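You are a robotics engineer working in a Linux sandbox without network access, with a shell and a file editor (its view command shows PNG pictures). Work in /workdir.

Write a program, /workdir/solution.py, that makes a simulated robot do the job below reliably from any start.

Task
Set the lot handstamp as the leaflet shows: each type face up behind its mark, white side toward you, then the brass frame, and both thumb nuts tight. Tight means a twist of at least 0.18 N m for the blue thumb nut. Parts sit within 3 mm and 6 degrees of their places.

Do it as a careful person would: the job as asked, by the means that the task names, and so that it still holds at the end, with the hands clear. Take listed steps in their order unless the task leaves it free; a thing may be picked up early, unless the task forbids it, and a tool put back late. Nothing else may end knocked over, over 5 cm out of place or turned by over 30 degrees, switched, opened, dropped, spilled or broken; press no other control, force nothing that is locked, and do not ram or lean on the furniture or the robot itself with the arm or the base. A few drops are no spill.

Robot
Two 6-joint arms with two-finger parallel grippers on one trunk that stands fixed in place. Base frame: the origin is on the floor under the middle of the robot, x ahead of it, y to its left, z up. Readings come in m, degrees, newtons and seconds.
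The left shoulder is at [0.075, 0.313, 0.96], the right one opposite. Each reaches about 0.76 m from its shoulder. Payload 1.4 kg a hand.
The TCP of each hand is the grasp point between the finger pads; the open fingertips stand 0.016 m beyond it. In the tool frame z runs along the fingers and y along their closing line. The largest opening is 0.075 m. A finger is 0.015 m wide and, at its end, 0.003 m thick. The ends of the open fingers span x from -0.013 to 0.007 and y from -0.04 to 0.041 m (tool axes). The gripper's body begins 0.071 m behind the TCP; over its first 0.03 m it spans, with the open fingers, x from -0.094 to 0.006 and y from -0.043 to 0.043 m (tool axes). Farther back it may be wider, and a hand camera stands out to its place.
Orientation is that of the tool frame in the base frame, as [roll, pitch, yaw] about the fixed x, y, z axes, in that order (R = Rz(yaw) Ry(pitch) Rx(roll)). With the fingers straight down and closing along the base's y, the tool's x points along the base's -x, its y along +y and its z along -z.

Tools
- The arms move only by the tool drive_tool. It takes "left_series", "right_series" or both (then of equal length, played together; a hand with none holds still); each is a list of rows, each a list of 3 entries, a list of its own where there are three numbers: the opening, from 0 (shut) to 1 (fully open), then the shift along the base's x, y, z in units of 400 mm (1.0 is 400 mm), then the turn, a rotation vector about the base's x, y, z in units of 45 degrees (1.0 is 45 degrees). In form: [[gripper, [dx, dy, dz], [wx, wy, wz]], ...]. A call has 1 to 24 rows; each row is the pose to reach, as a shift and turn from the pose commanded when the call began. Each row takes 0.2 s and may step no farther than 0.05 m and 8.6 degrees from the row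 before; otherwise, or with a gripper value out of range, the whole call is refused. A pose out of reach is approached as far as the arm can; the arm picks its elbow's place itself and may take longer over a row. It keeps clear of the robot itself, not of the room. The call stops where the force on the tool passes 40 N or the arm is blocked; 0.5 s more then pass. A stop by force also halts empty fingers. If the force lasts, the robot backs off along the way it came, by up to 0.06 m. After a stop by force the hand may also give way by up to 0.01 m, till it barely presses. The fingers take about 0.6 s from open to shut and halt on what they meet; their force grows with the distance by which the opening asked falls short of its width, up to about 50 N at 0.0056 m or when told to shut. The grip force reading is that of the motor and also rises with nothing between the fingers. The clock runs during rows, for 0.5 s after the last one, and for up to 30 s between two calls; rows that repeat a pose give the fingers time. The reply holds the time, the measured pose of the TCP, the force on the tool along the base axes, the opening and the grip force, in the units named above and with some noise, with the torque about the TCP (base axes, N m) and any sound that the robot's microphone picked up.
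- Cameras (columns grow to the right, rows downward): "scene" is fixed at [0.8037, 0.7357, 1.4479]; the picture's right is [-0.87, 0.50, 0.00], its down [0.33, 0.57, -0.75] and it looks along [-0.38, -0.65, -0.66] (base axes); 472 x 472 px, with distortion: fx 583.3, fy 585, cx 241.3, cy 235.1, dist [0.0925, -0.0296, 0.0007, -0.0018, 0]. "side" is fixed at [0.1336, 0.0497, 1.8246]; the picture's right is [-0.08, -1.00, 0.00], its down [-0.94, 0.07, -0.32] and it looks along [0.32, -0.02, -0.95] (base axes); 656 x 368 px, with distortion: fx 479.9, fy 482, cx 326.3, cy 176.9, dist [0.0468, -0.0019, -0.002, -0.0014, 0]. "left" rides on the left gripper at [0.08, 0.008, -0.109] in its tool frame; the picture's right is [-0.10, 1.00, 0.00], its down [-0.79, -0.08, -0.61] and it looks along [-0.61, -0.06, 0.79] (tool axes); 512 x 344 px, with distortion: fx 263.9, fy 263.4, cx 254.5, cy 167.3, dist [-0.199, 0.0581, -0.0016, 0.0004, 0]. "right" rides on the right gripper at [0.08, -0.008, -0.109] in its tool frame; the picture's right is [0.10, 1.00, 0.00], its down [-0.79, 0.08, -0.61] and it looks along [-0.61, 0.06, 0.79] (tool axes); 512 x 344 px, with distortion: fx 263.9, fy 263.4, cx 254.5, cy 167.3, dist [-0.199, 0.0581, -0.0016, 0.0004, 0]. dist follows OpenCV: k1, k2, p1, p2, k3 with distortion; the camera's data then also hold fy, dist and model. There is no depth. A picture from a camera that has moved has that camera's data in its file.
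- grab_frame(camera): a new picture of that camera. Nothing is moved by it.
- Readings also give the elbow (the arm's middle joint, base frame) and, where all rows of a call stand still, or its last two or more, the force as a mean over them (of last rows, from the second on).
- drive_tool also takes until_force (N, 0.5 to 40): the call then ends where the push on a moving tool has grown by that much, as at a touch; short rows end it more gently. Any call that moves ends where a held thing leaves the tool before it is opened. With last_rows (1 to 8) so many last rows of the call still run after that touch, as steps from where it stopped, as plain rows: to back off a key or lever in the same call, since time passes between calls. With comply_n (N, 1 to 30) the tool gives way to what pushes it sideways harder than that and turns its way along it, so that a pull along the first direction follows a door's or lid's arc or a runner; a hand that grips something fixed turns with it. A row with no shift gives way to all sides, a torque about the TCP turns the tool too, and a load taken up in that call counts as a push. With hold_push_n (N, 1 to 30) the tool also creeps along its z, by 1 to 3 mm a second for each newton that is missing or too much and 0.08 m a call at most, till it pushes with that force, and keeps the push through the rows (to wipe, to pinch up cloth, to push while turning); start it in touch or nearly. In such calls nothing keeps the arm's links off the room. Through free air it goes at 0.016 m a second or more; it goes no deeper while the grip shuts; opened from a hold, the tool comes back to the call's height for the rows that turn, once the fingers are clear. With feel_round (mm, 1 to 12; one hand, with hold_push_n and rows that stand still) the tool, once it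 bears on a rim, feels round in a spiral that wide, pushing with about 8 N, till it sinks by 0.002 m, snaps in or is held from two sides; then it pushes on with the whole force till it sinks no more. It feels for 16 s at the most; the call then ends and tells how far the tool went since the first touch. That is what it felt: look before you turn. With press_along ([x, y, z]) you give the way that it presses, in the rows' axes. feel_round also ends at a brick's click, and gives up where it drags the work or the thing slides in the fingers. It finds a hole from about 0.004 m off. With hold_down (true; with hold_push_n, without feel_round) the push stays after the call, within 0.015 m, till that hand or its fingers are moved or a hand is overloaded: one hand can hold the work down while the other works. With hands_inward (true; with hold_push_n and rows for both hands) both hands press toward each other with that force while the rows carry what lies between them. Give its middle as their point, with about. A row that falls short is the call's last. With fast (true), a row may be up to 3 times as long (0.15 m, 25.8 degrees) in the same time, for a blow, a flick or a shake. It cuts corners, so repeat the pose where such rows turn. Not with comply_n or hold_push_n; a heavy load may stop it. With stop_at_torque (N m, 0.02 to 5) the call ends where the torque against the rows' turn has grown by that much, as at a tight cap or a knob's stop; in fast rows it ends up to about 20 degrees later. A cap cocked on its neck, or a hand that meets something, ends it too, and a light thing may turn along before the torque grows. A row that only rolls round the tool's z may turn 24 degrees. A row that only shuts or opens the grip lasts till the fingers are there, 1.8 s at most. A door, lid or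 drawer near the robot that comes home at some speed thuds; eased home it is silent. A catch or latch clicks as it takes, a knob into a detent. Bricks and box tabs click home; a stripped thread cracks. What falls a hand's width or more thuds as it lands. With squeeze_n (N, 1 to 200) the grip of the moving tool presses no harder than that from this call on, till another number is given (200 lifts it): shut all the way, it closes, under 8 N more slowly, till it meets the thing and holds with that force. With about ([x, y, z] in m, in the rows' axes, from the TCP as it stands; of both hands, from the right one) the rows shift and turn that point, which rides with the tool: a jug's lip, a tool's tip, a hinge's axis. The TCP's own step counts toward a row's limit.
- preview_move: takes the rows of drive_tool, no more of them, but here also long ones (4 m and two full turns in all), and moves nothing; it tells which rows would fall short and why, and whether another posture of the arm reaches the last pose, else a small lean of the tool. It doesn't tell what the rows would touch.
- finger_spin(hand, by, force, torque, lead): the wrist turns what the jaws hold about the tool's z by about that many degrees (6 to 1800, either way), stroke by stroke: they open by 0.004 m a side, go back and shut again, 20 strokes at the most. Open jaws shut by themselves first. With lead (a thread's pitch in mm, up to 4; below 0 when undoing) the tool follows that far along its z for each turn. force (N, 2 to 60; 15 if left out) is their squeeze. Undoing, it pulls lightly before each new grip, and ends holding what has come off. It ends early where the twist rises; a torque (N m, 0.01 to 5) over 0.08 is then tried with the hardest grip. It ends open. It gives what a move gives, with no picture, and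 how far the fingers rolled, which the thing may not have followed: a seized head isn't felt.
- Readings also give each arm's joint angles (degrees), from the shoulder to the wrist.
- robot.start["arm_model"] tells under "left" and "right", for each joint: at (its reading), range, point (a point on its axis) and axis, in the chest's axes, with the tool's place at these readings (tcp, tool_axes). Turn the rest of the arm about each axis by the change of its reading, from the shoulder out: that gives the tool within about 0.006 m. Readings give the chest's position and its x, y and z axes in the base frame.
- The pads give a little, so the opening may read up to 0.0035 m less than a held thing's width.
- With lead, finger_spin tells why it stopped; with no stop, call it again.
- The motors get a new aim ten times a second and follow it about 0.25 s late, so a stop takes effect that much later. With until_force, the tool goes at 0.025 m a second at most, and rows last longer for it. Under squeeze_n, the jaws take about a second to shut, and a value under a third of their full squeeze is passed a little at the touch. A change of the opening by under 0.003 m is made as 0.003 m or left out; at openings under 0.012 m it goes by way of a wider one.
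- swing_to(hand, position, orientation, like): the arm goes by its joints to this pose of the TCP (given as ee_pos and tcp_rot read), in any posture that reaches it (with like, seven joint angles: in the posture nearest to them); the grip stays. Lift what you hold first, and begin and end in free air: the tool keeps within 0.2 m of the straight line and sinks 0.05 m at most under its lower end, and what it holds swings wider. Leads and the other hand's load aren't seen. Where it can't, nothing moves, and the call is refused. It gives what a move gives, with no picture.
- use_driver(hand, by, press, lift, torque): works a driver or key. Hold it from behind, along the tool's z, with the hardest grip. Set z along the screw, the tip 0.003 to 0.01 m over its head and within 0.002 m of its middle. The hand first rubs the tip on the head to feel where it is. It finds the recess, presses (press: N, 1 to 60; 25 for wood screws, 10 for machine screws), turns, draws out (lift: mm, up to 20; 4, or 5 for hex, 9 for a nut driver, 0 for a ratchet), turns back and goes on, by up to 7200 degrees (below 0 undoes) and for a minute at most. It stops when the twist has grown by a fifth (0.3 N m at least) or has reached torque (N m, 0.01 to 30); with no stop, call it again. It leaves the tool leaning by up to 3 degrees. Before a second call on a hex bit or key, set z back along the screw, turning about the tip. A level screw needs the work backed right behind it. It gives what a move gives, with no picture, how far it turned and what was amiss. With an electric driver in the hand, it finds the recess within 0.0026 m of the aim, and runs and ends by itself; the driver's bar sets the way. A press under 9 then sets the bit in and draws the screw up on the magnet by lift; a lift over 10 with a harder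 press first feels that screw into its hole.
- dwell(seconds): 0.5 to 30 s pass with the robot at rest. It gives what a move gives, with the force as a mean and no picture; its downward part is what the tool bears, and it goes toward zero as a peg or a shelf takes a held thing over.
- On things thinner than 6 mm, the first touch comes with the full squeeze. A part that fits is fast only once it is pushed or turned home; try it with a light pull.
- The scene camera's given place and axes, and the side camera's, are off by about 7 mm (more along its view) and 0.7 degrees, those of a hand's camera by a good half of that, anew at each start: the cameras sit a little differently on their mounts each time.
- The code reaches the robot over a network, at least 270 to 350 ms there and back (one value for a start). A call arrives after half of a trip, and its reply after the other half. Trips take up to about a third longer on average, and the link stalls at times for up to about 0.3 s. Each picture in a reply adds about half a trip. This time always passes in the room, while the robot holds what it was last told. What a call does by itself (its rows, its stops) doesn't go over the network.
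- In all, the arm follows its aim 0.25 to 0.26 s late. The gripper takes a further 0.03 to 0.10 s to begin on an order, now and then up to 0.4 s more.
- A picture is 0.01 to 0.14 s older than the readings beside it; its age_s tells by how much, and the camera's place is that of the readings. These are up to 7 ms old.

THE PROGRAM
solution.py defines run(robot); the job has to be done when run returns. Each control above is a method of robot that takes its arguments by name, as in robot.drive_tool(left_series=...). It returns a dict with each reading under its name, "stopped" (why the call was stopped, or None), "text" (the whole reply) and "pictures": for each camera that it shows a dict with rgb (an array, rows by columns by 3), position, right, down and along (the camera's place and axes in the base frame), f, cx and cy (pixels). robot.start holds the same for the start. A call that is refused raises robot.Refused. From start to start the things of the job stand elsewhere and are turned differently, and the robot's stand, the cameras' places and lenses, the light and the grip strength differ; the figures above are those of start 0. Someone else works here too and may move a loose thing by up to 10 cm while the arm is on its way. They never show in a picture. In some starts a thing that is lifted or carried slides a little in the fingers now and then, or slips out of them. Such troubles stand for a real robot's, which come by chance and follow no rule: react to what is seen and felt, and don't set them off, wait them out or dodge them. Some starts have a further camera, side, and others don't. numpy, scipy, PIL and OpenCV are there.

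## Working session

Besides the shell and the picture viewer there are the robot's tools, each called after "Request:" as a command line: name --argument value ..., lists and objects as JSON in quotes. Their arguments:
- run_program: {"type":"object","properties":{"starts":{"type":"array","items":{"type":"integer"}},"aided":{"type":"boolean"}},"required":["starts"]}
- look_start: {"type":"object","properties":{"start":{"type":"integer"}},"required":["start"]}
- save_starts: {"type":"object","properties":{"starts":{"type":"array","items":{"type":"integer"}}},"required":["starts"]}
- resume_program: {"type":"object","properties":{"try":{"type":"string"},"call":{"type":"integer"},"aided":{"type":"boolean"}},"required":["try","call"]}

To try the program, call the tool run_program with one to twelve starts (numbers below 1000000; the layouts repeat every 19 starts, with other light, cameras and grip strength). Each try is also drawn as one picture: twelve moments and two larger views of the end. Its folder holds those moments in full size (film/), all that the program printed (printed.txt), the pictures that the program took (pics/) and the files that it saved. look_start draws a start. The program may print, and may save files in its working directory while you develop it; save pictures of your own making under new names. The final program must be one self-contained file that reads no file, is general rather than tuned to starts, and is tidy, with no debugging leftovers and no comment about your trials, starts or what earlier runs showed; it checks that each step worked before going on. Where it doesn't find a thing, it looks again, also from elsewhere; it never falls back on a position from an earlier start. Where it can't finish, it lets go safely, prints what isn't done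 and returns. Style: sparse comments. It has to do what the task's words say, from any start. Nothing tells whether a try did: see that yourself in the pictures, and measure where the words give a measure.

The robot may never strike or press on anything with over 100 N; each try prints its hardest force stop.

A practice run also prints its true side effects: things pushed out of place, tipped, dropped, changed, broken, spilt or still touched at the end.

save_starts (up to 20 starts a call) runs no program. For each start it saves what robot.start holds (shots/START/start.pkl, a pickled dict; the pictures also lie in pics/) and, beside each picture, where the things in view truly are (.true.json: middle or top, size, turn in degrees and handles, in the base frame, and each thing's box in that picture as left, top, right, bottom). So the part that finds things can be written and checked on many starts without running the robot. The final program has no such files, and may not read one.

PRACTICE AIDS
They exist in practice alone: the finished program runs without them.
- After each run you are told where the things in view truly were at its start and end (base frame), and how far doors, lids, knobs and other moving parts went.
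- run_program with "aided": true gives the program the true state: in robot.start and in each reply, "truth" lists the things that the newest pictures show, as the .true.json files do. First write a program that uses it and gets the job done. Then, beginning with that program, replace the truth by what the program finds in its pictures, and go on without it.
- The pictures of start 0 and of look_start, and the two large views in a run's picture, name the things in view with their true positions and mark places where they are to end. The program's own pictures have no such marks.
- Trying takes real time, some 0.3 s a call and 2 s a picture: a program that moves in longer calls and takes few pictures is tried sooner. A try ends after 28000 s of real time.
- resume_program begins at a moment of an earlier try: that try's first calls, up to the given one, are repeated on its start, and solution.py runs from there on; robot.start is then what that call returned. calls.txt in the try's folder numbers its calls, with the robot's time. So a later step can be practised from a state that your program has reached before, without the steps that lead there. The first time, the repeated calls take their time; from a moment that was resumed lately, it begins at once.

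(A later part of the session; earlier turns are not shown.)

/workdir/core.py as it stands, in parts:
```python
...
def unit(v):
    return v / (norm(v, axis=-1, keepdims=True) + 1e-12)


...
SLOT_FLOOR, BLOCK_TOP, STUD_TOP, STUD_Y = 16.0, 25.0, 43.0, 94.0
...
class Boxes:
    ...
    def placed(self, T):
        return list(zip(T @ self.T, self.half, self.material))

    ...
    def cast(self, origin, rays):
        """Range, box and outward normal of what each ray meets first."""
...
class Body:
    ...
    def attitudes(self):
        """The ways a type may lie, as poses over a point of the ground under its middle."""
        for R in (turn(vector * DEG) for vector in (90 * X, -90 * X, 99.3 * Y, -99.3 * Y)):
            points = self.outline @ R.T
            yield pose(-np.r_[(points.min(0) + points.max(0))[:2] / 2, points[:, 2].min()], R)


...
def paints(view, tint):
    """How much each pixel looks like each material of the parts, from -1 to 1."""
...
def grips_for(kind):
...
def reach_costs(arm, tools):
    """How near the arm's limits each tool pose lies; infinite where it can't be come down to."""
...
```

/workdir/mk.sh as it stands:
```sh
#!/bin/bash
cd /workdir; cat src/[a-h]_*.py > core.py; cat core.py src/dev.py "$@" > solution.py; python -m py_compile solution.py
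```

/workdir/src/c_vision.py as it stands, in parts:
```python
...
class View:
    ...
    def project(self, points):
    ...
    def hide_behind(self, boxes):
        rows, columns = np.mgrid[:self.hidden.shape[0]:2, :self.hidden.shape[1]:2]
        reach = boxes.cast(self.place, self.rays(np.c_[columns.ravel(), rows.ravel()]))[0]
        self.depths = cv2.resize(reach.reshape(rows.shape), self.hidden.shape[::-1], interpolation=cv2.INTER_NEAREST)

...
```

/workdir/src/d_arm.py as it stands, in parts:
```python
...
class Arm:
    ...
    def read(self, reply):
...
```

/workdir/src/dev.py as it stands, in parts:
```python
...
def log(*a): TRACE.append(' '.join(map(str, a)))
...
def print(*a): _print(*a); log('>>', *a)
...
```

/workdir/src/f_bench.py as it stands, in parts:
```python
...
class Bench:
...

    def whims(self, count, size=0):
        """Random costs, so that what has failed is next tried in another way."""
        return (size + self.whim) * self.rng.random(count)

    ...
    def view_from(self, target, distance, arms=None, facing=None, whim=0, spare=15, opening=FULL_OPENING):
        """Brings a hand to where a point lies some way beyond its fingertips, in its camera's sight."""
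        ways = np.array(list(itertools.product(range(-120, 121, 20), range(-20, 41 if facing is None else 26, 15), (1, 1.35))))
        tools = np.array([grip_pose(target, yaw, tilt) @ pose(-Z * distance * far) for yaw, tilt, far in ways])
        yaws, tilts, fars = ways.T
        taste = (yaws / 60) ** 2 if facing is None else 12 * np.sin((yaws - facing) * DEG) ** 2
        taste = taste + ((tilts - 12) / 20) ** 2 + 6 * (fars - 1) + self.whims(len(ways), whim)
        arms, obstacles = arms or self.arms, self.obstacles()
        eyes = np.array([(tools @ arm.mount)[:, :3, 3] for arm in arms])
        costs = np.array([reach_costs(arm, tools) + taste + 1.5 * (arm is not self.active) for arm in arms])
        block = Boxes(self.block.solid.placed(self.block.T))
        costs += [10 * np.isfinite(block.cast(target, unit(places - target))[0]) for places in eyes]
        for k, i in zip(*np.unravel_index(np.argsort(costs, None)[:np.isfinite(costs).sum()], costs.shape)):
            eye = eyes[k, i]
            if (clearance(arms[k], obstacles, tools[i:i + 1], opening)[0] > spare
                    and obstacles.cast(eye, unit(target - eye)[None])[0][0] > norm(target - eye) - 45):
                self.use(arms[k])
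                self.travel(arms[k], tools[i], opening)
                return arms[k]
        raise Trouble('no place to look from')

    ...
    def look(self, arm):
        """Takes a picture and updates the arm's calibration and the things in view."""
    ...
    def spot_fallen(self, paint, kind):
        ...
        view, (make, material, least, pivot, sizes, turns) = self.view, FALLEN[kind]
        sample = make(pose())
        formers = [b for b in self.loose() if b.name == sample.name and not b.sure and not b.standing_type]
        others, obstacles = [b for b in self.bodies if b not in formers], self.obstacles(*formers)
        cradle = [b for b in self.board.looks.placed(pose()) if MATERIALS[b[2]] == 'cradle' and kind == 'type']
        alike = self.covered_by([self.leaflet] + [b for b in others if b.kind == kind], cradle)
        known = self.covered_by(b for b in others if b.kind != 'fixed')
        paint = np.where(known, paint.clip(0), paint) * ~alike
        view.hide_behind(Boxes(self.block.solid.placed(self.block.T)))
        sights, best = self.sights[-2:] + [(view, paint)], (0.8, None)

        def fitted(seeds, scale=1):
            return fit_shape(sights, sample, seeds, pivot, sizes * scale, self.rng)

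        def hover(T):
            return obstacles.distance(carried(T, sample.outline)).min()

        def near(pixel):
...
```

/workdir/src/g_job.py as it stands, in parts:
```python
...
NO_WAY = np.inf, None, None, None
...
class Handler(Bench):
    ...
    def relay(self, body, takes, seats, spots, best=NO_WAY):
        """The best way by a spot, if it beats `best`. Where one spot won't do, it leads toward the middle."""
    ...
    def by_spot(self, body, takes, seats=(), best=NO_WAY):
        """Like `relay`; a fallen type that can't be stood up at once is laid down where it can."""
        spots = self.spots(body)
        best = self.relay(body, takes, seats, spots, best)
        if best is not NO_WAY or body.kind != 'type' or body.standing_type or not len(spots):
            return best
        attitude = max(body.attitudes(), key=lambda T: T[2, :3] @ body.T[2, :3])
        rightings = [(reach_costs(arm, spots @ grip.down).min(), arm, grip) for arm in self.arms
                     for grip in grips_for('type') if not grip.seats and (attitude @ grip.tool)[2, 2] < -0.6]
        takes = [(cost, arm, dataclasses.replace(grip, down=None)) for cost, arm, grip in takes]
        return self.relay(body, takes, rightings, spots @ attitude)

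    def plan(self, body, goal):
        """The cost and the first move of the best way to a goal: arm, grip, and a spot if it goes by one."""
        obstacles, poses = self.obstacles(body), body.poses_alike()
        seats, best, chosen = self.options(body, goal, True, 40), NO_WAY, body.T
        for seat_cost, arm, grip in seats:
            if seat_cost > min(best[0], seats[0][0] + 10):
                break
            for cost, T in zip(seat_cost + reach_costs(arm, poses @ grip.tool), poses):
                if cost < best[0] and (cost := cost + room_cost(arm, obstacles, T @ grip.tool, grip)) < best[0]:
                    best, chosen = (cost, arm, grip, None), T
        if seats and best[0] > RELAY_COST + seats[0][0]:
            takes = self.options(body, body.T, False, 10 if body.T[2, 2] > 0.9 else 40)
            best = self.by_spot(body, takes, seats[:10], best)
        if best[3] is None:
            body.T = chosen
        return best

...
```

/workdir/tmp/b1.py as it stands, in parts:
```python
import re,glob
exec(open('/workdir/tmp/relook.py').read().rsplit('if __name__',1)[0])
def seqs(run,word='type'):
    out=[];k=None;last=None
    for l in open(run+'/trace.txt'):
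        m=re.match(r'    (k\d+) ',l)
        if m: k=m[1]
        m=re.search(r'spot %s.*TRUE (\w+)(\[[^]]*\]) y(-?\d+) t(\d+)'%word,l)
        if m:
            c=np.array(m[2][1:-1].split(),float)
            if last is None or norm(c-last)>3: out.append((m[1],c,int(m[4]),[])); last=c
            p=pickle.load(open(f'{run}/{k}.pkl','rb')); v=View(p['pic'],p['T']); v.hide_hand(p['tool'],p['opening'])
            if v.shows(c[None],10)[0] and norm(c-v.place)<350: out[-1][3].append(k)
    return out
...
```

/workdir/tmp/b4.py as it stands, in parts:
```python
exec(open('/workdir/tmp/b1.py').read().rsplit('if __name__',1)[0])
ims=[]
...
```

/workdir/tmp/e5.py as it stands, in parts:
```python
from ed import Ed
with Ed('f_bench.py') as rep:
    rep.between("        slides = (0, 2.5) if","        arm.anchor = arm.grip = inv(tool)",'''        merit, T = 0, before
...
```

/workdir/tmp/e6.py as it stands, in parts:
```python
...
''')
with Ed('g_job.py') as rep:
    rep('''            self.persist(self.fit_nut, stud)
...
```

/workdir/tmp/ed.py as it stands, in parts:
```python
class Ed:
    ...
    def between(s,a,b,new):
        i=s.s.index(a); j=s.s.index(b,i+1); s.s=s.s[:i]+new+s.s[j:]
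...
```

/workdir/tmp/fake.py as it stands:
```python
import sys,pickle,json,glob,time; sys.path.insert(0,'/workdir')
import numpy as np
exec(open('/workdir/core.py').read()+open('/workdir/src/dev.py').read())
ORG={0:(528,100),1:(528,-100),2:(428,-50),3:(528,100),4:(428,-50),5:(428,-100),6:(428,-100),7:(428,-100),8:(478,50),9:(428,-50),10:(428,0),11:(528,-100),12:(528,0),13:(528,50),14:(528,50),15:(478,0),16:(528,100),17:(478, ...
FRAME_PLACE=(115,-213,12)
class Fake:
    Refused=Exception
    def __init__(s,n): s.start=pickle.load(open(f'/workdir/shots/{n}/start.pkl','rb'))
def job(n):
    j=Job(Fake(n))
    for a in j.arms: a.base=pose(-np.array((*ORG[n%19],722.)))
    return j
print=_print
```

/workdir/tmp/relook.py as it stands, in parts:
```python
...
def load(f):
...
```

View /workdir/tmp/v.png

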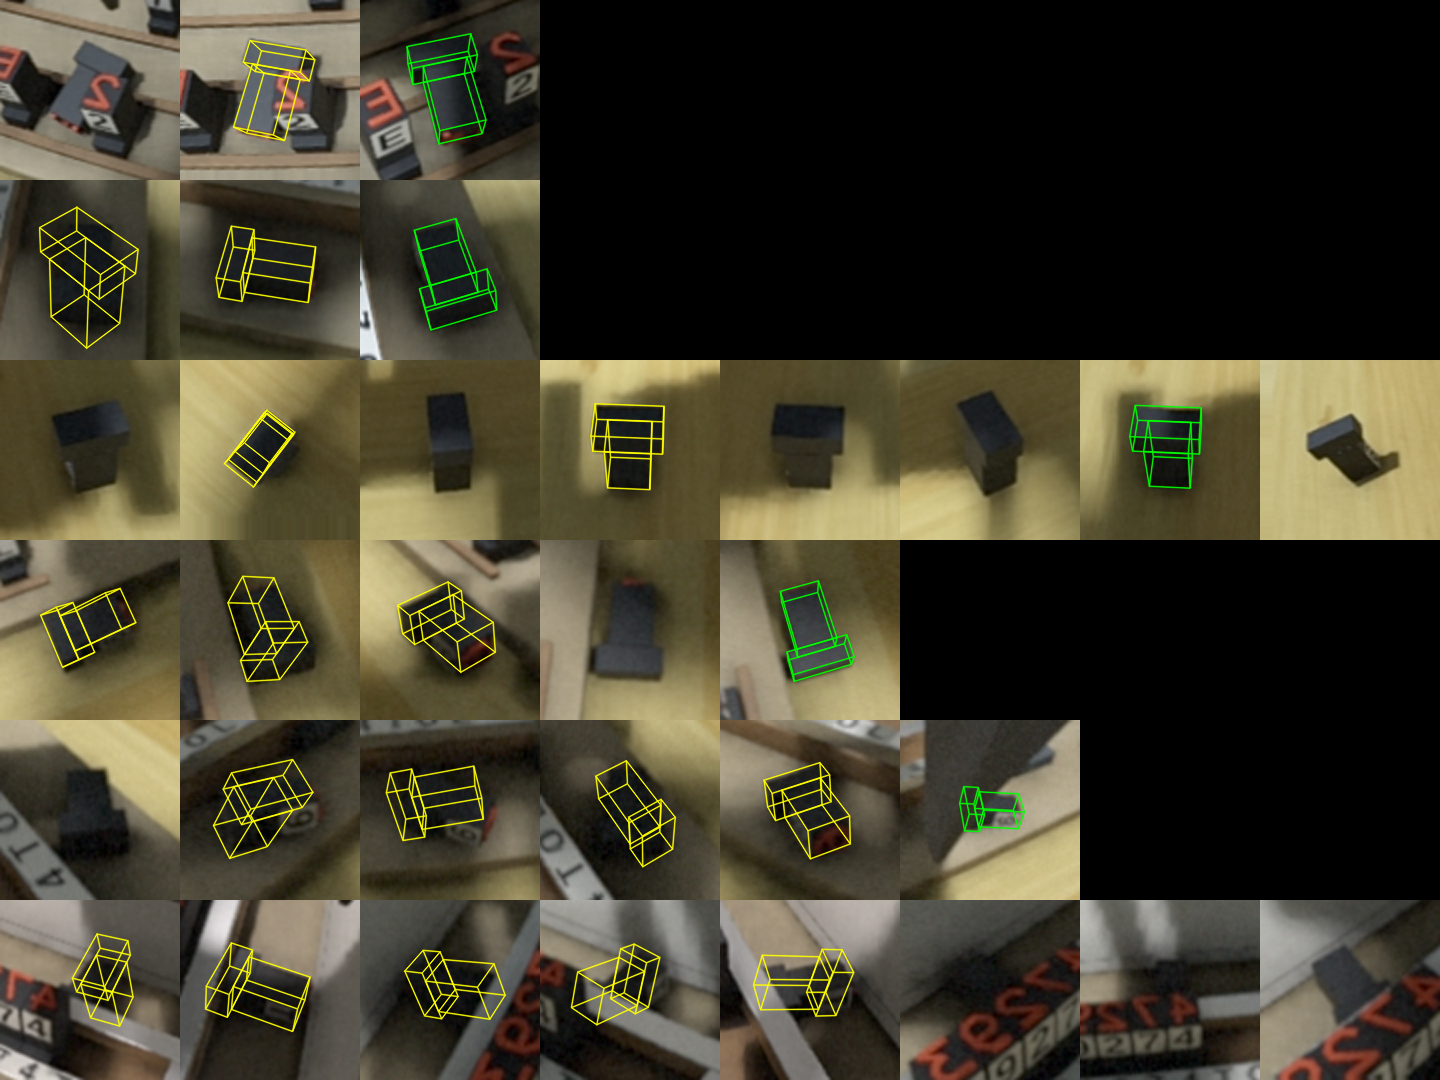

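```bash
cd /workdir; cat > tmp/e1.py <<'E'
from ed import Ed
with Ed('f_bench.py') as rep:
    rep("""        view.hide_behind(Boxes(self.block.solid.placed(self.block.T)))
""","""        view.hide_behind(self.stamp())
""")
    rep("""        block = Boxes(self.block.solid.placed(self.block.T))
        costs += [10 * np.isfinite(block.cast(target, unit(places - target))[0]) for places in eyes]
""","""        if target[2] < BLOCK_TOP:
            costs += [10 * np.isfinite(self.stamp().cast(target, unit(places - target))[0]) for places in eyes]
""")
    rep("""    def whims(self""","""    def stamp(self):
        return Boxes([b for body in self.bodies if body.seated or body is self.block for b in body.solid.placed(body.T)])

    def whims(self""")
with Ed('g_job.py') as rep:
    rep.between("""        attitude = max(body.attitudes()""","""    def plan(""","""        takes = [(cost, arm, dataclasses.replace(grip, down=None)) for cost, arm, grip in takes]
        for attitude in sorted(body.attitudes(), key=lambda T: -T[2, :3] @ body.T[2, :3]):
            rightings = [(reach_costs(arm, spots @ grip.down).min(), arm, grip) for arm in self.arms
                         for grip in grips_for('type') if not grip.seats and (attitude @ grip.tool)[2, 2] < -0.6]
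            best = self.relay(body, takes, rightings, spots @ attitude)
            if best is not NO_WAY:
                break
        return best

""")
E
PYTHONPATH=tmp python tmp/e1.py; grep -n "def by_spot" -A20 src/g_job.py; cat tmp/ed.py; ./mk.sh
cat > tmp/t2.py <<'E'
exec(open('/workdir/tmp/b1.py').read().rsplit('if __name__',1)[0])
ims=[]
for run,idx in (('runs/057_start205',2),('runs/057_start219',0),('runs/057_start213',-1)):
    n,c,t,ks=seqs(run)[idx]; row=[]
    for k in (ks*3)[:7]:
        j,arm,p=load(f'{run}/{k}.pkl'); j.look(arm); v=j.view; u=v.project(c[None])[0]
        r,g,b=np.moveaxis(np.log(v.smooth+10)-arm.tint,-1,0); cool=cv2.GaussianBlur(b-r,(0,0),1.3); level=(r+g+b)/3
        pa=paints(v,arm.tint)
        def cut(a): return cv2.resize(cv2.getRectSubPix(a,(100,100),tuple(u))[::-1,::-1],None,fx=2,fy=2)
        col=lambda a: cv2.applyColorMap((a*255).clip(0,255).astype(np.uint8),cv2.COLORMAP_JET)
        row.append(np.vstack([cut((255*(v.rgb[:,:,::-1]/255)**.7).astype(np.uint8)),cut(col((cool+.7)/1.0))]))
        if idx==2: print(k,'centre cool %.2f level %.2f'%(cool[int(u[1]),int(u[0])],level[int(u[1]),int(u[0])]),np.round(np.percentile(cv2.getRectSubPix(cool.astype(np.float32),(100,100),tuple(u)),[10,50,80,90])*100))
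    ims.append(np.hstack(row))
cv2.imwrite('tmp/v.png',np.vstack(ims))
E
python tmp/t2.py
```

```text
67:    def by_spot(self, body, takes, seats=(), best=NO_WAY):
68-        """Like `relay`; a fallen type that can't be stood up at once is laid down where it can."""
69-        spots = self.spots(body)
70-        best = self.relay(body, takes, seats, spots, best)
71-        if best is not NO_WAY or body.kind != 'type' or body.standing_type or not len(spots):
72-            return best
73-        takes = [(cost, arm, dataclasses.replace(grip, down=None)) for cost, arm, grip in takes]
74-        for attitude in sorted(body.attitudes(), key=lambda T: -T[2, :3] @ body.T[2, :3]):
75-            rightings = [(reach_costs(arm, spots @ grip.down).min(), arm, grip) for arm in self.arms
76-                         for grip in grips_for('type') if not grip.seats and (attitude @ grip.tool)[2, 2] < -0.6]
77-            best = self.relay(body, takes, rightings, spots @ attitude)
78-            if best is not NO_WAY:
79-                break
80-        return best
81-
82-    def plan(self, body, goal):
83-        """The cost and the first move of the best way to a goal: arm, grip, and a spot if it goes by one."""
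84-        obstacles, poses = self.obstacles(body), body.poses_alike()
85-        seats, best, chosen = self.options(body, goal, True, 40), NO_WAY, body.T
86-        for seat_cost, arm, grip in seats:
87-            if seat_cost > min(best[0], seats[0][0] + 10):
class Ed:
    def __init__(s,p): s.p='/workdir/src/'+p; s.s=open(s.p).read()
    def __enter__(s): return s
    def __call__(s,a,b):
        assert s.s.count(a)==1,(s.s.count(a),a)
        s.s=s.s.replace(a,b)
    def between(s,a,b,new):
        i=s.s.index(a); j=s.s.index(b,i+1); s.s=s.s[:i]+new+s.s[j:]
    def __exit__(s,t,*a):
        if t is None: open(s.p,'w').write(s.s)
k052 centre cool -0.15 level -1.69 [-55. -45. -37. -16.]
k066 centre cool 0.30 level -1.94 [-55. -45. -36. -33.]
k067 centre cool 0.17 level -1.53 [-56. -46. -37. -30.]
k068 centre cool 0.13 level -1.90 [-55. -44. -37.  -7.]
k070 centre cool -0.22 level -1.52 [-55. -45. -36. -21.]
k071 centre cool 0.22 level -1.54 [-55. -45. -37. -23.]
k072 centre cool 0.12 level -1.99 [-55. -45. -34.  -1.]Traceback (most recent call last):
  File "/workdir/tmp/t2.py", line 14, in <module>
    cv2.imwrite('tmp/v.png',np.vstack(ims))
                            ~~~~~~~~~^^^^^
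    return _nx.concatenate(arrs, 0, dtype=dtype, casting=casting)
           ~~~~~~~~~~~~~~~^^^^^^^^^^^^^^^^^^^^^^^^^^^^^^^^^^^^^^^
ValueError: all the input array dimensions except for the concatenation axis must match exactly, but along dimension 1, the array at index 0 has size 1400 and the array at index 2 has size 1200
```

View /workdir/tmp/v.png

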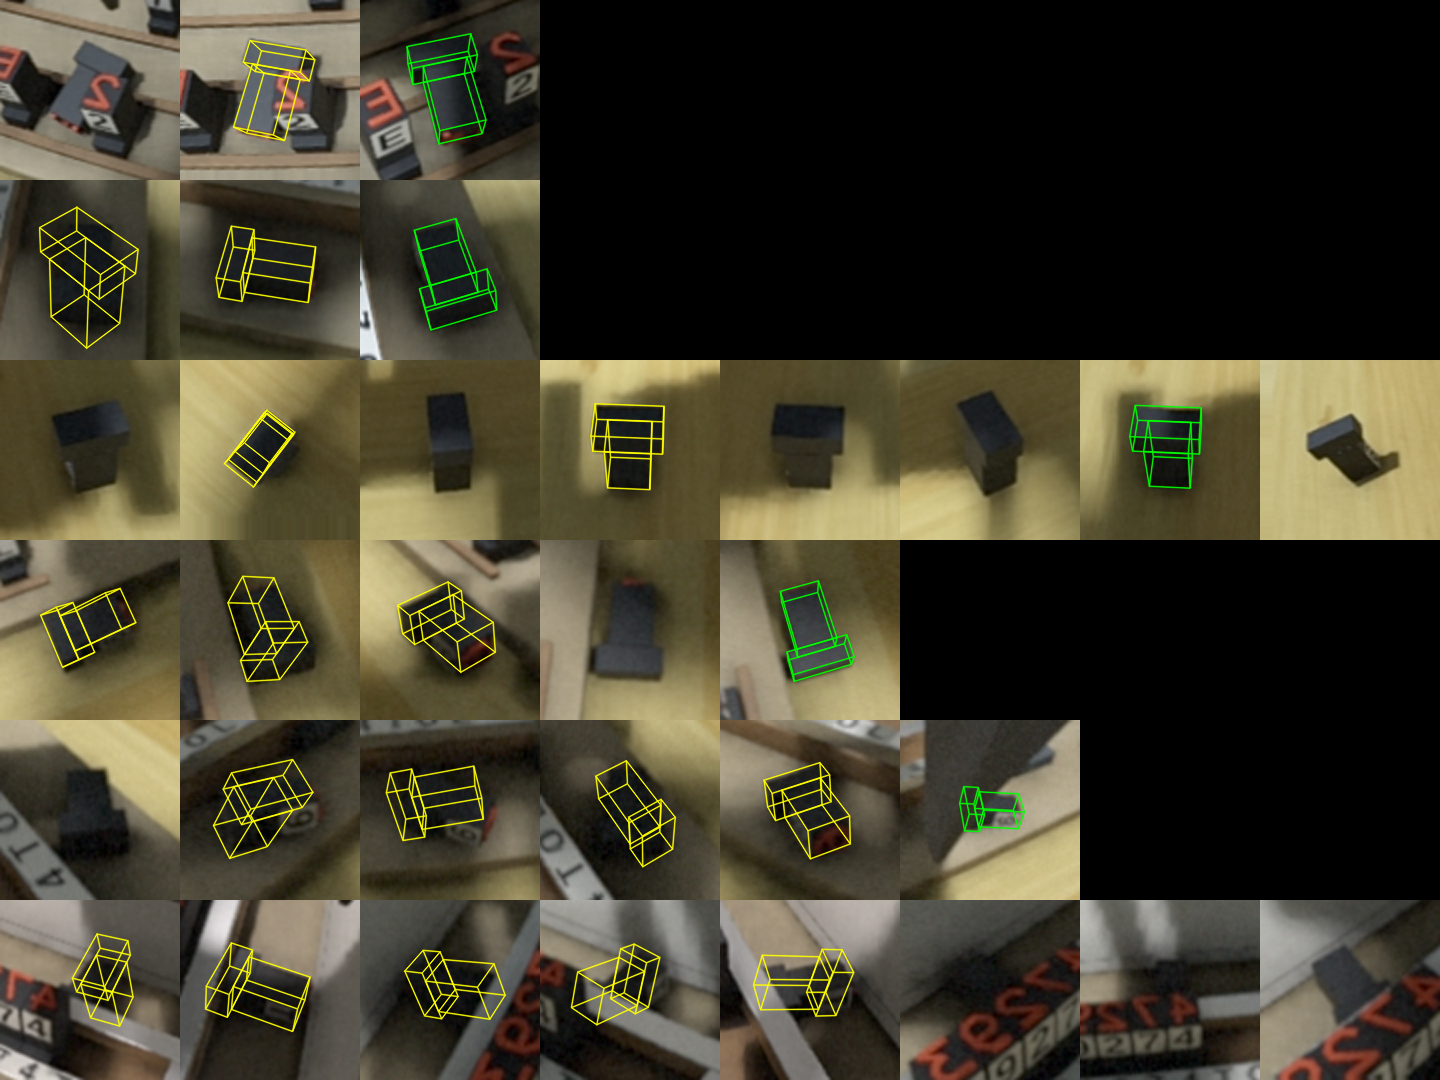

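```bash
cd /workdir; head -12 tmp/dry.py | cut -c1-200; timeout 500 python tmp/dry.py 0 0 0 2 5 10 2>&1 | tail -12 | cut -c1-220; ./mk.sh
```

```text
exec(open('/workdir/tmp/fake.py').read())
import copy
CK=[f[5:] for f in sorted(glob.glob("runs/0[34]*/c2[0-9].ck")) if f[5:8]>="036"]
def things(n):
    out={}
    for f in glob.glob(f'shots/{n}/pics/*.true.json'):
        for t in json.load(open(f))['things']: out[(t['name'],tuple(t['centre']))]=t
    return list(out.values())
def k_follow(self,path,opening=None,**k):
    for q in path: 
        room=self.joints_for(self.tools_at(q))[1] if False else 0
    DRY['bend']=min(DRY['bend'],path[:,2].min()/DEG); DRY['rows']+=len(path)
2 (428, -50) seed 0 side 1 puts 3 rows 1384 bend 53 seat 72 lim 9.5 cpu 22
5 (428, -100) seed 1 side 1 puts 2 rows 1345 bend 48 seat 71 lim 2.7 cpu 17
10 (428, 0) seed 2 side -1 puts 0 rows 1206 bend 50 seat 64 lim 15.1 cpu 12
```

Request:
run_program --starts '[230,231,233,235,237,239,241,243]' --aided true

```text
start 230: the program ran to its end; ended at 1730 s after 872 calls; force stops 0; side effects: none; picture: runs/059_start230/film.png
truly, at the start (base frame, m): figure nine type middle [0.383, 0.255, 0.74], turned -90.0 degrees; figure two type middle [0.383, 0.167, 0.74], turned -90.0 degrees; letter l type middle [0.383, 0.123, 0.74], turned -90.0 degrees; figure three type middle [0.445, 0.211, 0.74], turned -90.0 degrees; figure seven type middle [0.445, 0.167, 0.74], turned -90.0 degrees; figure four type middle [0.445, 0.123, 0.74], turned -90.0 degrees; letter t type middle [0.383, -0.311, 0.74], turned -90.0 degrees; letter o type middle [0.383, -0.355, 0.74], turned -90.0 degrees; brass clamp frame middle [0.543, -0.263, 0.738], turned -90.0 degrees; blue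 thumb nut middle [0.444, -0.261, 0.728], turned -50.0 degrees; blue thumb nut middle [0.453, -0.315, 0.728], turned -90.0 degrees; packing carton front flap middle [0.47, 0.415, 0.87], turned to 6.0 degrees (shut -90.0, open 60.0); packing carton left flap middle [0.53, 0.5, 0.866], turned to 7.0 degrees (shut -90.0, open 60.0); packing carton right flap middle [0.53, 0.33, 0.866], turned to 5.0 degrees (shut -90.0, open 60.0); packing carton back flap middle [0.589, 0.415, 0.87], turned to 4.0 degrees (shut -90.0, open 60.0); packing carton middle [0.53, 0.415, 0.773], turned -90.0 degrees
truly, at the end (base frame, m): figure nine type middle [0.427, -0.014, 0.756], turned -90.0 degrees; figure two type middle [0.427, -0.028, 0.756], turned -90.0 degrees; letter l type middle [0.427, -0.097, 0.756], turned -90.0 degrees; figure three type middle [0.427, 0.0, 0.756], turned -90.0 degrees; figure seven type middle [0.427, -0.042, 0.756], turned -90.0 degrees; figure four type middle [0.427, -0.056, 0.756], turned -90.0 degrees; letter t type middle [0.427, -0.07, 0.756], turned -90.0 degrees; letter o type middle [0.427, -0.084, 0.756], turned -90.0 degrees; brass clamp frame middle [0.427, -0.05, 0.752], turned -90.0 degrees; blue thumb nut middle [0.427, -0.143, 0.762], turned 87.0 degrees; blue thumb nut middle [0.428, 0.045, 0.762], turned -96.0 degrees; packing carton front flap middle [0.47, 0.415, 0.87], turned to 6.0 degrees (shut -90.0, open 60.0); packing carton left flap middle [0.53, 0.5, 0.866], turned to 7.0 degrees (shut -90.0, open 60.0); figure one type middle [0.382, -0.267, 0.74], turned -90.0 degrees; packing carton right flap middle [0.53, 0.33, 0.866], turned to 5.0 degrees (shut -90.0, open 60.0); dispatch card middle [0.43, 0.65, 0.71], turned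 -87.0 degrees
truly, parts that move: packing carton front flap turns from -90 (shut) to 60 (open) degrees: 6 at the start, 6 to 6 on the way, 6 at the end; packing carton left flap turns from -90 (shut) to 60 (open) degrees: 7 at the start, 7 to 7 on the way, 7 at the end; packing carton right flap turns from -90 (shut) to 60 (open) degrees: 5 at the start, 5 to 5 on the way, 5 at the end; packing carton back flap turns from -90 (shut) to 60 (open) degrees: 4 at the start, 4 to 4 on the way, 4 at the end; sheet end turns from -120 (shut) to 120 (open) degrees: 0 at the start, 0 to 0 on the way, 0 at the end
Trouble: the nut is not on its stud
The handstamp is set.

start 231: the program ran to its end; ended at 1596 s after 714 calls; force stops 0; side effects: none; picture: runs/059_start231/film.png
truly, at the start (base frame, m): figure nine type middle [0.483, 0.405, 0.74], turned -90.0 degrees; figure two type middle [0.483, 0.317, 0.74], turned -90.0 degrees; letter l type middle [0.483, 0.273, 0.74], turned -90.0 degrees; figure three type middle [0.545, 0.361, 0.74], turned -90.0 degrees; figure seven type middle [0.545, 0.317, 0.74], turned -90.0 degrees; figure four type middle [0.545, 0.273, 0.74], turned -90.0 degrees; letter t type middle [0.483, -0.161, 0.74], turned -90.0 degrees; letter o type middle [0.484, -0.216, 0.74], turned -27.0 degrees; brass clamp frame middle [0.643, -0.113, 0.738], turned -90.0 degrees; blue thumb nut middle [0.553, -0.095, 0.728], turned -90.0 degrees; blue thumb nut middle [0.553, -0.165, 0.728], turned -90.0 degrees; packing carton front flap middle [0.57, 0.565, 0.87], turned to 6.0 degrees (shut -90.0, open 60.0); letter e type middle [0.483, 0.361, 0.74], turned -90.0 degrees; figure five type middle [0.545, 0.405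, 0.74], turned -90.0 degrees; packing carton right flap middle [0.63, 0.481, 0.866], turned to 5.0 degrees (shut -90.0, open 60.0); figure one type middle [0.483, -0.117, 0.74], turned -90.0 degrees
truly, at the end (base frame, m): figure nine type middle [0.529, 0.135, 0.756], turned -90.0 degrees; figure two type middle [0.529, 0.121, 0.756], turned -90.0 degrees; letter l type middle [0.528, 0.051, 0.756], turned -90.0 degrees; figure three type middle [0.529, 0.149, 0.756], turned -90.0 degrees; figure seven type middle [0.528, 0.108, 0.756], turned -91.0 degrees; figure four type middle [0.529, 0.093, 0.756], turned -90.0 degrees; letter t type middle [0.529, 0.079, 0.756], turned -90.0 degrees; letter o type middle [0.528, 0.065, 0.756], turned -90.0 degrees; brass clamp frame middle [0.528, 0.101, 0.752], turned 90.0 degrees; blue thumb nut middle [0.529, 0.195, 0.762], turned -127.0 degrees; blue thumb nut middle [0.529, 0.007, 0.762], turned -136.0 degrees; letter e type middle [0.483, 0.361, 0.74], turned -90.0 degrees; packing carton front flap middle [0.57, 0.565, 0.87], turned to 6.0 degrees (shut -90.0, open 60.0); figure five type middle [0.545, 0.405, 0.74], turned -90.0 degrees; packing carton right flap middle [0.63, 0.481, 0.866], turned to 5.0 degrees (shut -90.0, open 60.0); packing carton left flap middle [0.63, 0.65, 0.866], turned to 7.0 degrees (shut -90.0, open 60.0)
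truly, parts that move: packing carton front flap turns from -90 (shut) to 60 (open) degrees: 6 at the start, 6 to 6 on the way, 6 at the end; packing carton right flap turns from -90 (shut) to 60 (open) degrees: 5 at the start, 5 to 5 on the way, 5 at the end; packing carton left flap turns from -90 (shut) to 60 (open) degrees: 7 at the start, 7 to 7 on the way, 7 at the end
The handstamp is set.

start 233: the program ran to its end; ended at 1586 s after 814 calls; force stops 0; side effects: none; picture: runs/059_start233/film.png
truly, at the start (base frame, m): figure nine type middle [0.383, 0.205, 0.74], turned -90.0 degrees; figure two type middle [0.383, 0.117, 0.74], turned -90.0 degrees; letter l type middle [0.383, 0.073, 0.74], turned -90.0 degrees; figure three type middle [0.445, 0.161, 0.74], turned -90.0 degrees; figure seven type middle [0.445, 0.117, 0.74], turned -90.0 degrees; figure four type middle [0.445, 0.058, 0.74], turned 176.0 degrees; letter t type middle [0.383, -0.361, 0.74], turned -90.0 degrees; letter o type middle [0.383, -0.405, 0.74], turned -90.0 degrees; brass clamp frame middle [0.543, -0.313, 0.738], turned -90.0 degrees; blue thumb nut middle [0.453, -0.295, 0.728], turned -90.0 degrees; blue thumb nut middle [0.471, -0.35, 0.728], turned -124.0 degrees; packing carton front flap middle [0.47, 0.365, 0.87], turned to 6.0 degrees (shut -90.0, open 60.0); packing carton left flap middle [0.53, 0.45, 0.866], turned to 7.0 degrees (shut -90.0, open 60.0); packing carton right flap middle [0.53, 0.28, 0.866], turned to 5.0 degrees (shut -90.0, open 60.0); packing carton back flap middle [0.589, 0.365, 0.87], turned to 4.0 degrees (shut -90.0, open 60.0); packing carton middle [0.53, 0.365, 0.773], turned -90.0 degrees
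truly, at the end (base frame, m): figure nine type middle [0.428, -0.064, 0.756], turned -90.0 degrees; figure two type middle [0.428, -0.078, 0.756], turned -90.0 degrees; letter l type middle [0.427, -0.148, 0.756], turned -90.0 degrees; figure three type middle [0.428, -0.05, 0.756], turned -90.0 degrees; figure seven type middle [0.428, -0.092, 0.756], turned -90.0 degrees; figure four type middle [0.427, -0.106, 0.756], turned -90.0 degrees; letter t type middle [0.427, -0.12, 0.756], turned -90.0 degrees; letter o type middle [0.427, -0.134, 0.756], turned -90.0 degrees; brass clamp frame middle [0.427, -0.1, 0.752], turned -90.0 degrees; blue thumb nut middle [0.428, -0.005, 0.762], turned -63.0 degrees; blue thumb nut middle [0.427, -0.193, 0.762], turned -70.0 degrees; packing carton front flap middle [0.47, 0.365, 0.87], turned to 6.0 degrees (shut -90.0, open 60.0); packing carton left flap middle [0.53, 0.45, 0.866], turned to 7.0 degrees (shut -90.0, open 60.0); figure one type middle [0.383, -0.317, 0.74], turned -90.0 degrees; dispatch card middle [0.43, 0.6, 0.71], turned -87.0 degrees; letter f type middle [0.383, -0.273, 0.74], turned -90.0 degrees
truly, parts that move: packing carton front flap turns from -90 (shut) to 60 (open) degrees: 6 at the start, 6 to 6 on the way, 6 at the end; packing carton left flap turns from -90 (shut) to 60 (open) degrees: 7 at the start, 7 to 7 on the way, 7 at the end; packing carton right flap turns from -90 (shut) to 60 (open) degrees: 5 at the start, 5 to 5 on the way, 5 at the end; packing carton back flap turns from -90 (shut) to 60 (open) degrees: 4 at the start, 4 to 4 on the way, 4 at the end
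The handstamp is set.

start 235: the program ran to its end; ended at 1846 s after 897 calls; force stops 0; side effects: none; picture: runs/059_start235/film.png
truly, at the start (base frame, m): figure nine type middle [0.383, 0.205, 0.74], turned -90.0 degrees; figure two type middle [0.383, 0.117, 0.74], turned -90.0 degrees; letter l type middle [0.383, 0.073, 0.74], turned -90.0 degrees; figure three type middle [0.445, 0.161, 0.74], turned -90.0 degrees; figure seven type middle [0.445, 0.117, 0.74], turned -90.0 degrees; figure four type middle [0.445, 0.073, 0.74], turned -90.0 degrees; letter t type middle [0.383, -0.361, 0.74], turned -90.0 degrees; letter o type middle [0.383, -0.405, 0.74], turned -90.0 degrees; brass clamp frame middle [0.543, -0.313, 0.738], turned -90.0 degrees; blue thumb nut middle [0.441, -0.283, 0.728], turned 105.0 degrees; blue thumb nut middle [0.453, -0.365, 0.728], turned -90.0 degrees; packing carton front flap middle [0.47, 0.365, 0.87], turned to 6.0 degrees (shut -90.0, open 60.0); letter f type middle [0.383, -0.273, 0.74], turned -90.0 degrees; figure one type middle [0.383, -0.317, 0.74], turned -90.0 degrees; packing carton left flap middle [0.53, 0.45, 0.866], turned to 7.0 degrees (shut -90.0, open 60.0); handstamp block middle [0.428, -0.1, 0.744], turned -90.0 degrees
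truly, at the end (base frame, m): figure nine type middle [0.428, -0.065, 0.756], turned -91.0 degrees; figure two type middle [0.428, -0.079, 0.756], turned -91.0 degrees; letter l type middle [0.427, -0.149, 0.756], turned -91.0 degrees; figure three type middle [0.428, -0.051, 0.756], turned -91.0 degrees; figure seven type middle [0.428, -0.093, 0.756], turned -91.0 degrees; figure four type middle [0.427, -0.108, 0.756], turned -91.0 degrees; letter t type middle [0.427, -0.121, 0.756], turned -91.0 degrees; letter o type middle [0.427, -0.135, 0.756], turned -91.0 degrees; brass clamp frame middle [0.427, -0.099, 0.752], turned -90.0 degrees; blue thumb nut middle [0.428, -0.005, 0.762], turned -160.0 degrees; blue thumb nut middle [0.427, -0.193, 0.762], turned -161.0 degrees; packing carton front flap middle [0.47, 0.365, 0.87], turned to 6.0 degrees (shut -90.0, open 60.0); figure one type middle [0.383, -0.317, 0.74], turned -90.0 degrees; packing carton left flap middle [0.53, 0.45, 0.866], turned to 7.0 degrees (shut -90.0, open 60.0); letter f type middle [0.383, -0.273, 0.74], turned -90.0 degrees; dispatch card middle [0.43, 0.6, 0.71], turned -87.0 degrees
truly, parts that move: packing carton front flap turns from -90 (shut) to 60 (open) degrees: 6 at the start, 6 to 6 on the way, 6 at the end; packing carton left flap turns from -90 (shut) to 60 (open) degrees: 7 at the start, 7 to 7 on the way, 7 at the end; packing carton right flap turns from -90 (shut) to 60 (open) degrees: 5 at the start, 5 to 5 on the way, 5 at the end; packing carton back flap turns from -90 (shut) to 60 (open) degrees: 4 at the start, 4 to 4 on the way, 4 at the end
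Trouble: the type 4 does not sit right
The handstamp is set.

start 237: the program ran to its end; ended at 1596 s after 804 calls; force stops 0; side effects: none; picture: runs/059_start237/film.png
truly, at the start (base frame, m): figure nine type middle [0.383, 0.255, 0.74], turned -90.0 degrees; figure two type middle [0.383, 0.167, 0.74], turned -90.0 degrees; letter l type middle [0.383, 0.123, 0.74], turned -90.0 degrees; figure three type middle [0.445, 0.211, 0.74], turned -90.0 degrees; figure seven type middle [0.445, 0.167, 0.74], turned -90.0 degrees; figure four type middle [0.445, 0.123, 0.74], turned -90.0 degrees; letter t type middle [0.383, -0.311, 0.74], turned -90.0 degrees; letter o type middle [0.383, -0.355, 0.74], turned -90.0 degrees; brass clamp frame middle [0.543, -0.263, 0.738], turned -90.0 degrees; blue thumb nut middle [0.466, -0.232, 0.728], turned -134.0 degrees; blue thumb nut middle [0.453, -0.315, 0.728], turned -90.0 degrees; letter f type middle [0.383, -0.223, 0.74], turned -90.0 degrees; figure one type middle [0.383, -0.267, 0.74], turned -90.0 degrees; letter e type middle [0.383, 0.211, 0.74], turned -90.0 degrees; stamp leaflet middle [0.56, 0.068, 0.867], turned -90.0 degrees; handstamp block middle [0.428, -0.05, 0.744], turned -90.0 degrees
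truly, at the end (base frame, m): figure nine type middle [0.427, -0.014, 0.756], turned -90.0 degrees; figure two type middle [0.427, -0.028, 0.756], turned -90.0 degrees; letter l type middle [0.427, -0.098, 0.756], turned -90.0 degrees; figure three type middle [0.428, 0.0, 0.756], turned -90.0 degrees; figure seven type middle [0.427, -0.042, 0.756], turned -89.0 degrees; figure four type middle [0.427, -0.056, 0.756], turned -90.0 degrees; letter t type middle [0.427, -0.07, 0.756], turned -90.0 degrees; letter o type middle [0.427, -0.084, 0.756], turned -90.0 degrees; brass clamp frame middle [0.427, -0.05, 0.752], turned -90.0 degrees; blue thumb nut middle [0.428, 0.045, 0.762], turned -100.0 degrees; blue thumb nut middle [0.427, -0.143, 0.762], turned -35.0 degrees; packing carton front flap middle [0.47, 0.415, 0.87], turned to 6.0 degrees (shut -90.0, open 60.0); packing carton left flap middle [0.53, 0.5, 0.866], turned to 7.0 degrees (shut -90.0, open 60.0); figure one type middle [0.382, -0.267, 0.74], turned -90.0 degrees; packing carton right flap middle [0.53, 0.33, 0.866], turned to 5.0 degrees (shut -90.0, open 60.0); letter f type middle [0.383, -0.223, 0.74], turned -90.0 degrees
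truly, parts that move: packing carton right flap turns from -90 (shut) to 60 (open) degrees: 5 at the start, 5 to 5 on the way, 5 at the end; packing carton front flap turns from -90 (shut) to 60 (open) degrees: 6 at the start, 6 to 6 on the way, 6 at the end; packing carton left flap turns from -90 (shut) to 60 (open) degrees: 7 at the start, 7 to 7 on the way, 7 at the end; packing carton back flap turns from -90 (shut) to 60 (open) degrees: 4 at the start, 4 to 4 on the way, 4 at the end
The handstamp is set.

start 239: the program ran to its end; ended at 1600 s after 715 calls; force stops 0; side effects: none; picture: runs/059_start239/film.png
truly, at the start (base frame, m): figure nine type middle [0.483, 0.205, 0.74], turned -90.0 degrees; figure two type middle [0.483, 0.117, 0.74], turned -90.0 degrees; letter l type middle [0.483, 0.073, 0.74], turned -90.0 degrees; figure three type middle [0.545, 0.161, 0.74], turned -90.0 degrees; figure seven type middle [0.545, 0.117, 0.74], turned -90.0 degrees; figure four type middle [0.545, 0.073, 0.74], turned -90.0 degrees; letter t type middle [0.483, -0.361, 0.74], turned -90.0 degrees; letter o type middle [0.483, -0.405, 0.74], turned -90.0 degrees; brass clamp frame middle [0.643, -0.313, 0.738], turned -90.0 degrees; blue thumb nut middle [0.553, -0.295, 0.728], turned -90.0 degrees; blue thumb nut middle [0.564, -0.378, 0.728], turned 149.0 degrees; packing carton front flap middle [0.57, 0.365, 0.87], turned to 6.0 degrees (shut -90.0, open 60.0); packing carton left flap middle [0.63, 0.45, 0.866], turned to 7.0 degrees (shut -90.0, open 60.0); packing carton right flap middle [0.63, 0.28, 0.866], turned to 5.0 degrees (shut -90.0, open 60.0); letter e type middle [0.483, 0.161, 0.74], turned -90.0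 degrees; figure one type middle [0.483, -0.317, 0.74], turned -90.0 degrees
truly, at the end (base frame, m): figure nine type middle [0.528, -0.064, 0.756], turned -90.0 degrees; figure two type middle [0.528, -0.078, 0.756], turned -90.0 degrees; letter l type middle [0.528, -0.147, 0.756], turned -91.0 degrees; figure three type middle [0.528, -0.05, 0.756], turned -90.0 degrees; figure seven type middle [0.528, -0.091, 0.756], turned -90.0 degrees; figure four type middle [0.528, -0.106, 0.756], turned -90.0 degrees; letter t type middle [0.528, -0.12, 0.756], turned -90.0 degrees; letter o type middle [0.528, -0.134, 0.756], turned -91.0 degrees; brass clamp frame middle [0.527, -0.1, 0.752], turned -90.0 degrees; blue thumb nut middle [0.529, -0.005, 0.762], turned -161.0 degrees; blue thumb nut middle [0.528, -0.193, 0.762], turned 75.0 degrees; figure one type middle [0.483, -0.316, 0.74], turned -90.0 degrees; packing carton front flap middle [0.57, 0.365, 0.87], turned to 6.0 degrees (shut -90.0, open 60.0); letter f type middle [0.483, -0.272, 0.74], turned -90.0 degrees; dispatch card middle [0.53, 0.6, 0.71], turned -87.0 degrees; packing carton left flap middle [0.63, 0.45, 0.866], turned to 7.0 degrees (shut -90.0, open 60.0)
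truly, parts that move: packing carton front flap turns from -90 (shut) to 60 (open) degrees: 6 at the start, 6 to 6 on the way, 6 at the end; packing carton left flap turns from -90 (shut) to 60 (open) degrees: 7 at the start, 7 to 7 on the way, 7 at the end; packing carton right flap turns from -90 (shut) to 60 (open) degrees: 5 at the start, 5 to 5 on the way, 5 at the end
The handstamp is set.

start 241: the program ran to its end; ended at 1793 s after 785 calls; force stops 0; side effects: none; picture: runs/059_start241/film.png
truly, at the start (base frame, m): figure nine type middle [0.483, 0.355, 0.74], turned -90.0 degrees; figure two type middle [0.483, 0.267, 0.74], turned -90.0 degrees; letter l type middle [0.483, 0.223, 0.74], turned -90.0 degrees; figure three type middle [0.545, 0.311, 0.74], turned -90.0 degrees; figure seven type middle [0.545, 0.267, 0.74], turned -90.0 degrees; figure four type middle [0.545, 0.223, 0.74], turned -90.0 degrees; letter t type middle [0.483, -0.211, 0.74], turned -90.0 degrees; letter o type middle [0.483, -0.264, 0.74], turned 34.0 degrees; brass clamp frame middle [0.643, -0.163, 0.738], turned -90.0 degrees; blue thumb nut middle [0.54, -0.156, 0.728], turned -29.0 degrees; blue thumb nut middle [0.553, -0.215, 0.728], turned -90.0 degrees; packing carton front flap middle [0.57, 0.515, 0.87], turned to 6.0 degrees (shut -90.0, open 60.0); packing carton left flap middle [0.63, 0.6, 0.866], turned to 7.0 degrees (shut -90.0, open 60.0); packing carton right flap middle [0.63, 0.43, 0.866], turned to 5.0 degrees (shut -90.0, open 60.0); letter e type middle [0.483, 0.311, 0.74], turned -90.0 degrees; figure five type middle [0.545, 0.355, 0.74], turned -90.0 degrees
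truly, at the end (base frame, m): figure nine type middle [0.528, 0.085, 0.756], turned -90.0 degrees; figure two type middle [0.528, 0.071, 0.756], turned -90.0 degrees; letter l type middle [0.527, 0.0, 0.756], turned -90.0 degrees; figure three type middle [0.528, 0.099, 0.756], turned -90.0 degrees; figure seven type middle [0.528, 0.057, 0.756], turned -90.0 degrees; figure four type middle [0.528, 0.042, 0.756], turned -90.0 degrees; letter t type middle [0.528, 0.028, 0.756], turned -90.0 degrees; letter o type middle [0.528, 0.014, 0.756], turned -90.0 degrees; brass clamp frame middle [0.527, 0.05, 0.752], turned -90.0 degrees; blue thumb nut middle [0.529, 0.144, 0.762], turned -134.0 degrees; blue thumb nut middle [0.528, -0.044, 0.762], turned 11.0 degrees; packing carton front flap middle [0.57, 0.515, 0.87], turned to 6.0 degrees (shut -90.0, open 60.0); letter e type middle [0.483, 0.311, 0.74], turned -90.0 degrees; figure five type middle [0.545, 0.355, 0.74], turned -90.0 degrees; packing carton right flap middle [0.63, 0.43, 0.866], turned to 5.0 degrees (shut -90.0, open 60.0); packing carton left flap middle [0.63, 0.6, 0.866], turned to 7.0 degrees (shut -90.0, open 60.0)
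truly, parts that move: packing carton front flap turns from -90 (shut) to 60 (open) degrees: 6 at the start, 6 to 6 on the way, 6 at the end; packing carton left flap turns from -90 (shut) to 60 (open) degrees: 7 at the start, 7 to 7 on the way, 7 at the end; packing carton right flap turns from -90 (shut) to 60 (open) degrees: 5 at the start, 5 to 5 on the way, 5 at the end
The handstamp is set.

start 243: the program ran to its end; ended at 1715 s after 877 calls; force stops 0; side effects: none; picture: runs/059_start243/film.png
truly, at the start (base frame, m): figure nine type middle [0.433, 0.305, 0.74], turned -90.0 degrees; figure two type middle [0.433, 0.217, 0.74], turned -90.0 degrees; letter l type middle [0.433, 0.173, 0.74], turned -90.0 degrees; figure three type middle [0.495, 0.261, 0.74], turned -90.0 degrees; figure seven type middle [0.495, 0.217, 0.74], turned -90.0 degrees; figure four type middle [0.495, 0.173, 0.74], turned -90.0 degrees; letter t type middle [0.433, -0.261, 0.74], turned -90.0 degrees; letter o type middle [0.433, -0.305, 0.74], turned -90.0 degrees; brass clamp frame middle [0.593, -0.213, 0.738], turned -90.0 degrees; blue thumb nut middle [0.503, -0.195, 0.728], turned -90.0 degrees; blue thumb nut middle [0.503, -0.265, 0.728], turned -90.0 degrees; packing carton front flap middle [0.52, 0.465, 0.87], turned to 6.0 degrees (shut -90.0, open 60.0); packing carton left flap middle [0.58, 0.55, 0.866], turned to 7.0 degrees (shut -90.0, open 60.0); packing carton right flap middle [0.58, 0.38, 0.866], turned to 5.0 degrees (shut -90.0, open 60.0); packing carton middle [0.58, 0.465, 0.773], turned -90.0 degrees; packing carton back flap middle [0.639, 0.465, 0.87], turned to 4.0 degrees (shut -90.0, open 60.0)
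truly, at the end (base frame, m): figure nine type middle [0.478, 0.036, 0.756], turned -91.0 degrees; figure two type middle [0.478, 0.022, 0.756], turned -91.0 degrees; letter l type middle [0.478, -0.048, 0.756], turned -90.0 degrees; figure three type middle [0.478, 0.05, 0.756], turned -91.0 degrees; figure seven type middle [0.478, 0.009, 0.756], turned -91.0 degrees; figure four type middle [0.478, -0.006, 0.756], turned -90.0 degrees; letter t type middle [0.478, -0.02, 0.756], turned -90.0 degrees; letter o type middle [0.478, -0.034, 0.756], turned -90.0 degrees; brass clamp frame middle [0.477, 0.0, 0.752], turned -90.0 degrees; blue thumb nut middle [0.479, 0.095, 0.762], turned 110.0 degrees; blue thumb nut middle [0.478, -0.093, 0.762], turned -76.0 degrees; packing carton front flap middle [0.52, 0.465, 0.87], turned to 6.0 degrees (shut -90.0, open 60.0); packing carton left flap middle [0.58, 0.55, 0.866], turned to 7.0 degrees (shut -90.0, open 60.0); letter e type middle [0.433, 0.262, 0.74], turned -90.0 degrees; packing carton right flap middle [0.58, 0.38, 0.866], turned to 5.0 degrees (shut -90.0, open 60.0); figure five type middle [0.496, 0.305, 0.74], turned -90.0 degrees
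truly, parts that move: packing carton front flap turns from -90 (shut) to 60 (open) degrees: 6 at the start, 6 to 6 on the way, 6 at the end; packing carton left flap turns from -90 (shut) to 60 (open) degrees: 7 at the start, 7 to 7 on the way, 7 at the end; packing carton right flap turns from -90 (shut) to 60 (open) degrees: 5 at the start, 5 to 5 on the way, 5 at the end; packing carton back flap turns from -90 (shut) to 60 (open) degrees: 4 at the start, 4 to 4 on the way, 4 at the end
The handstamp is set.
```

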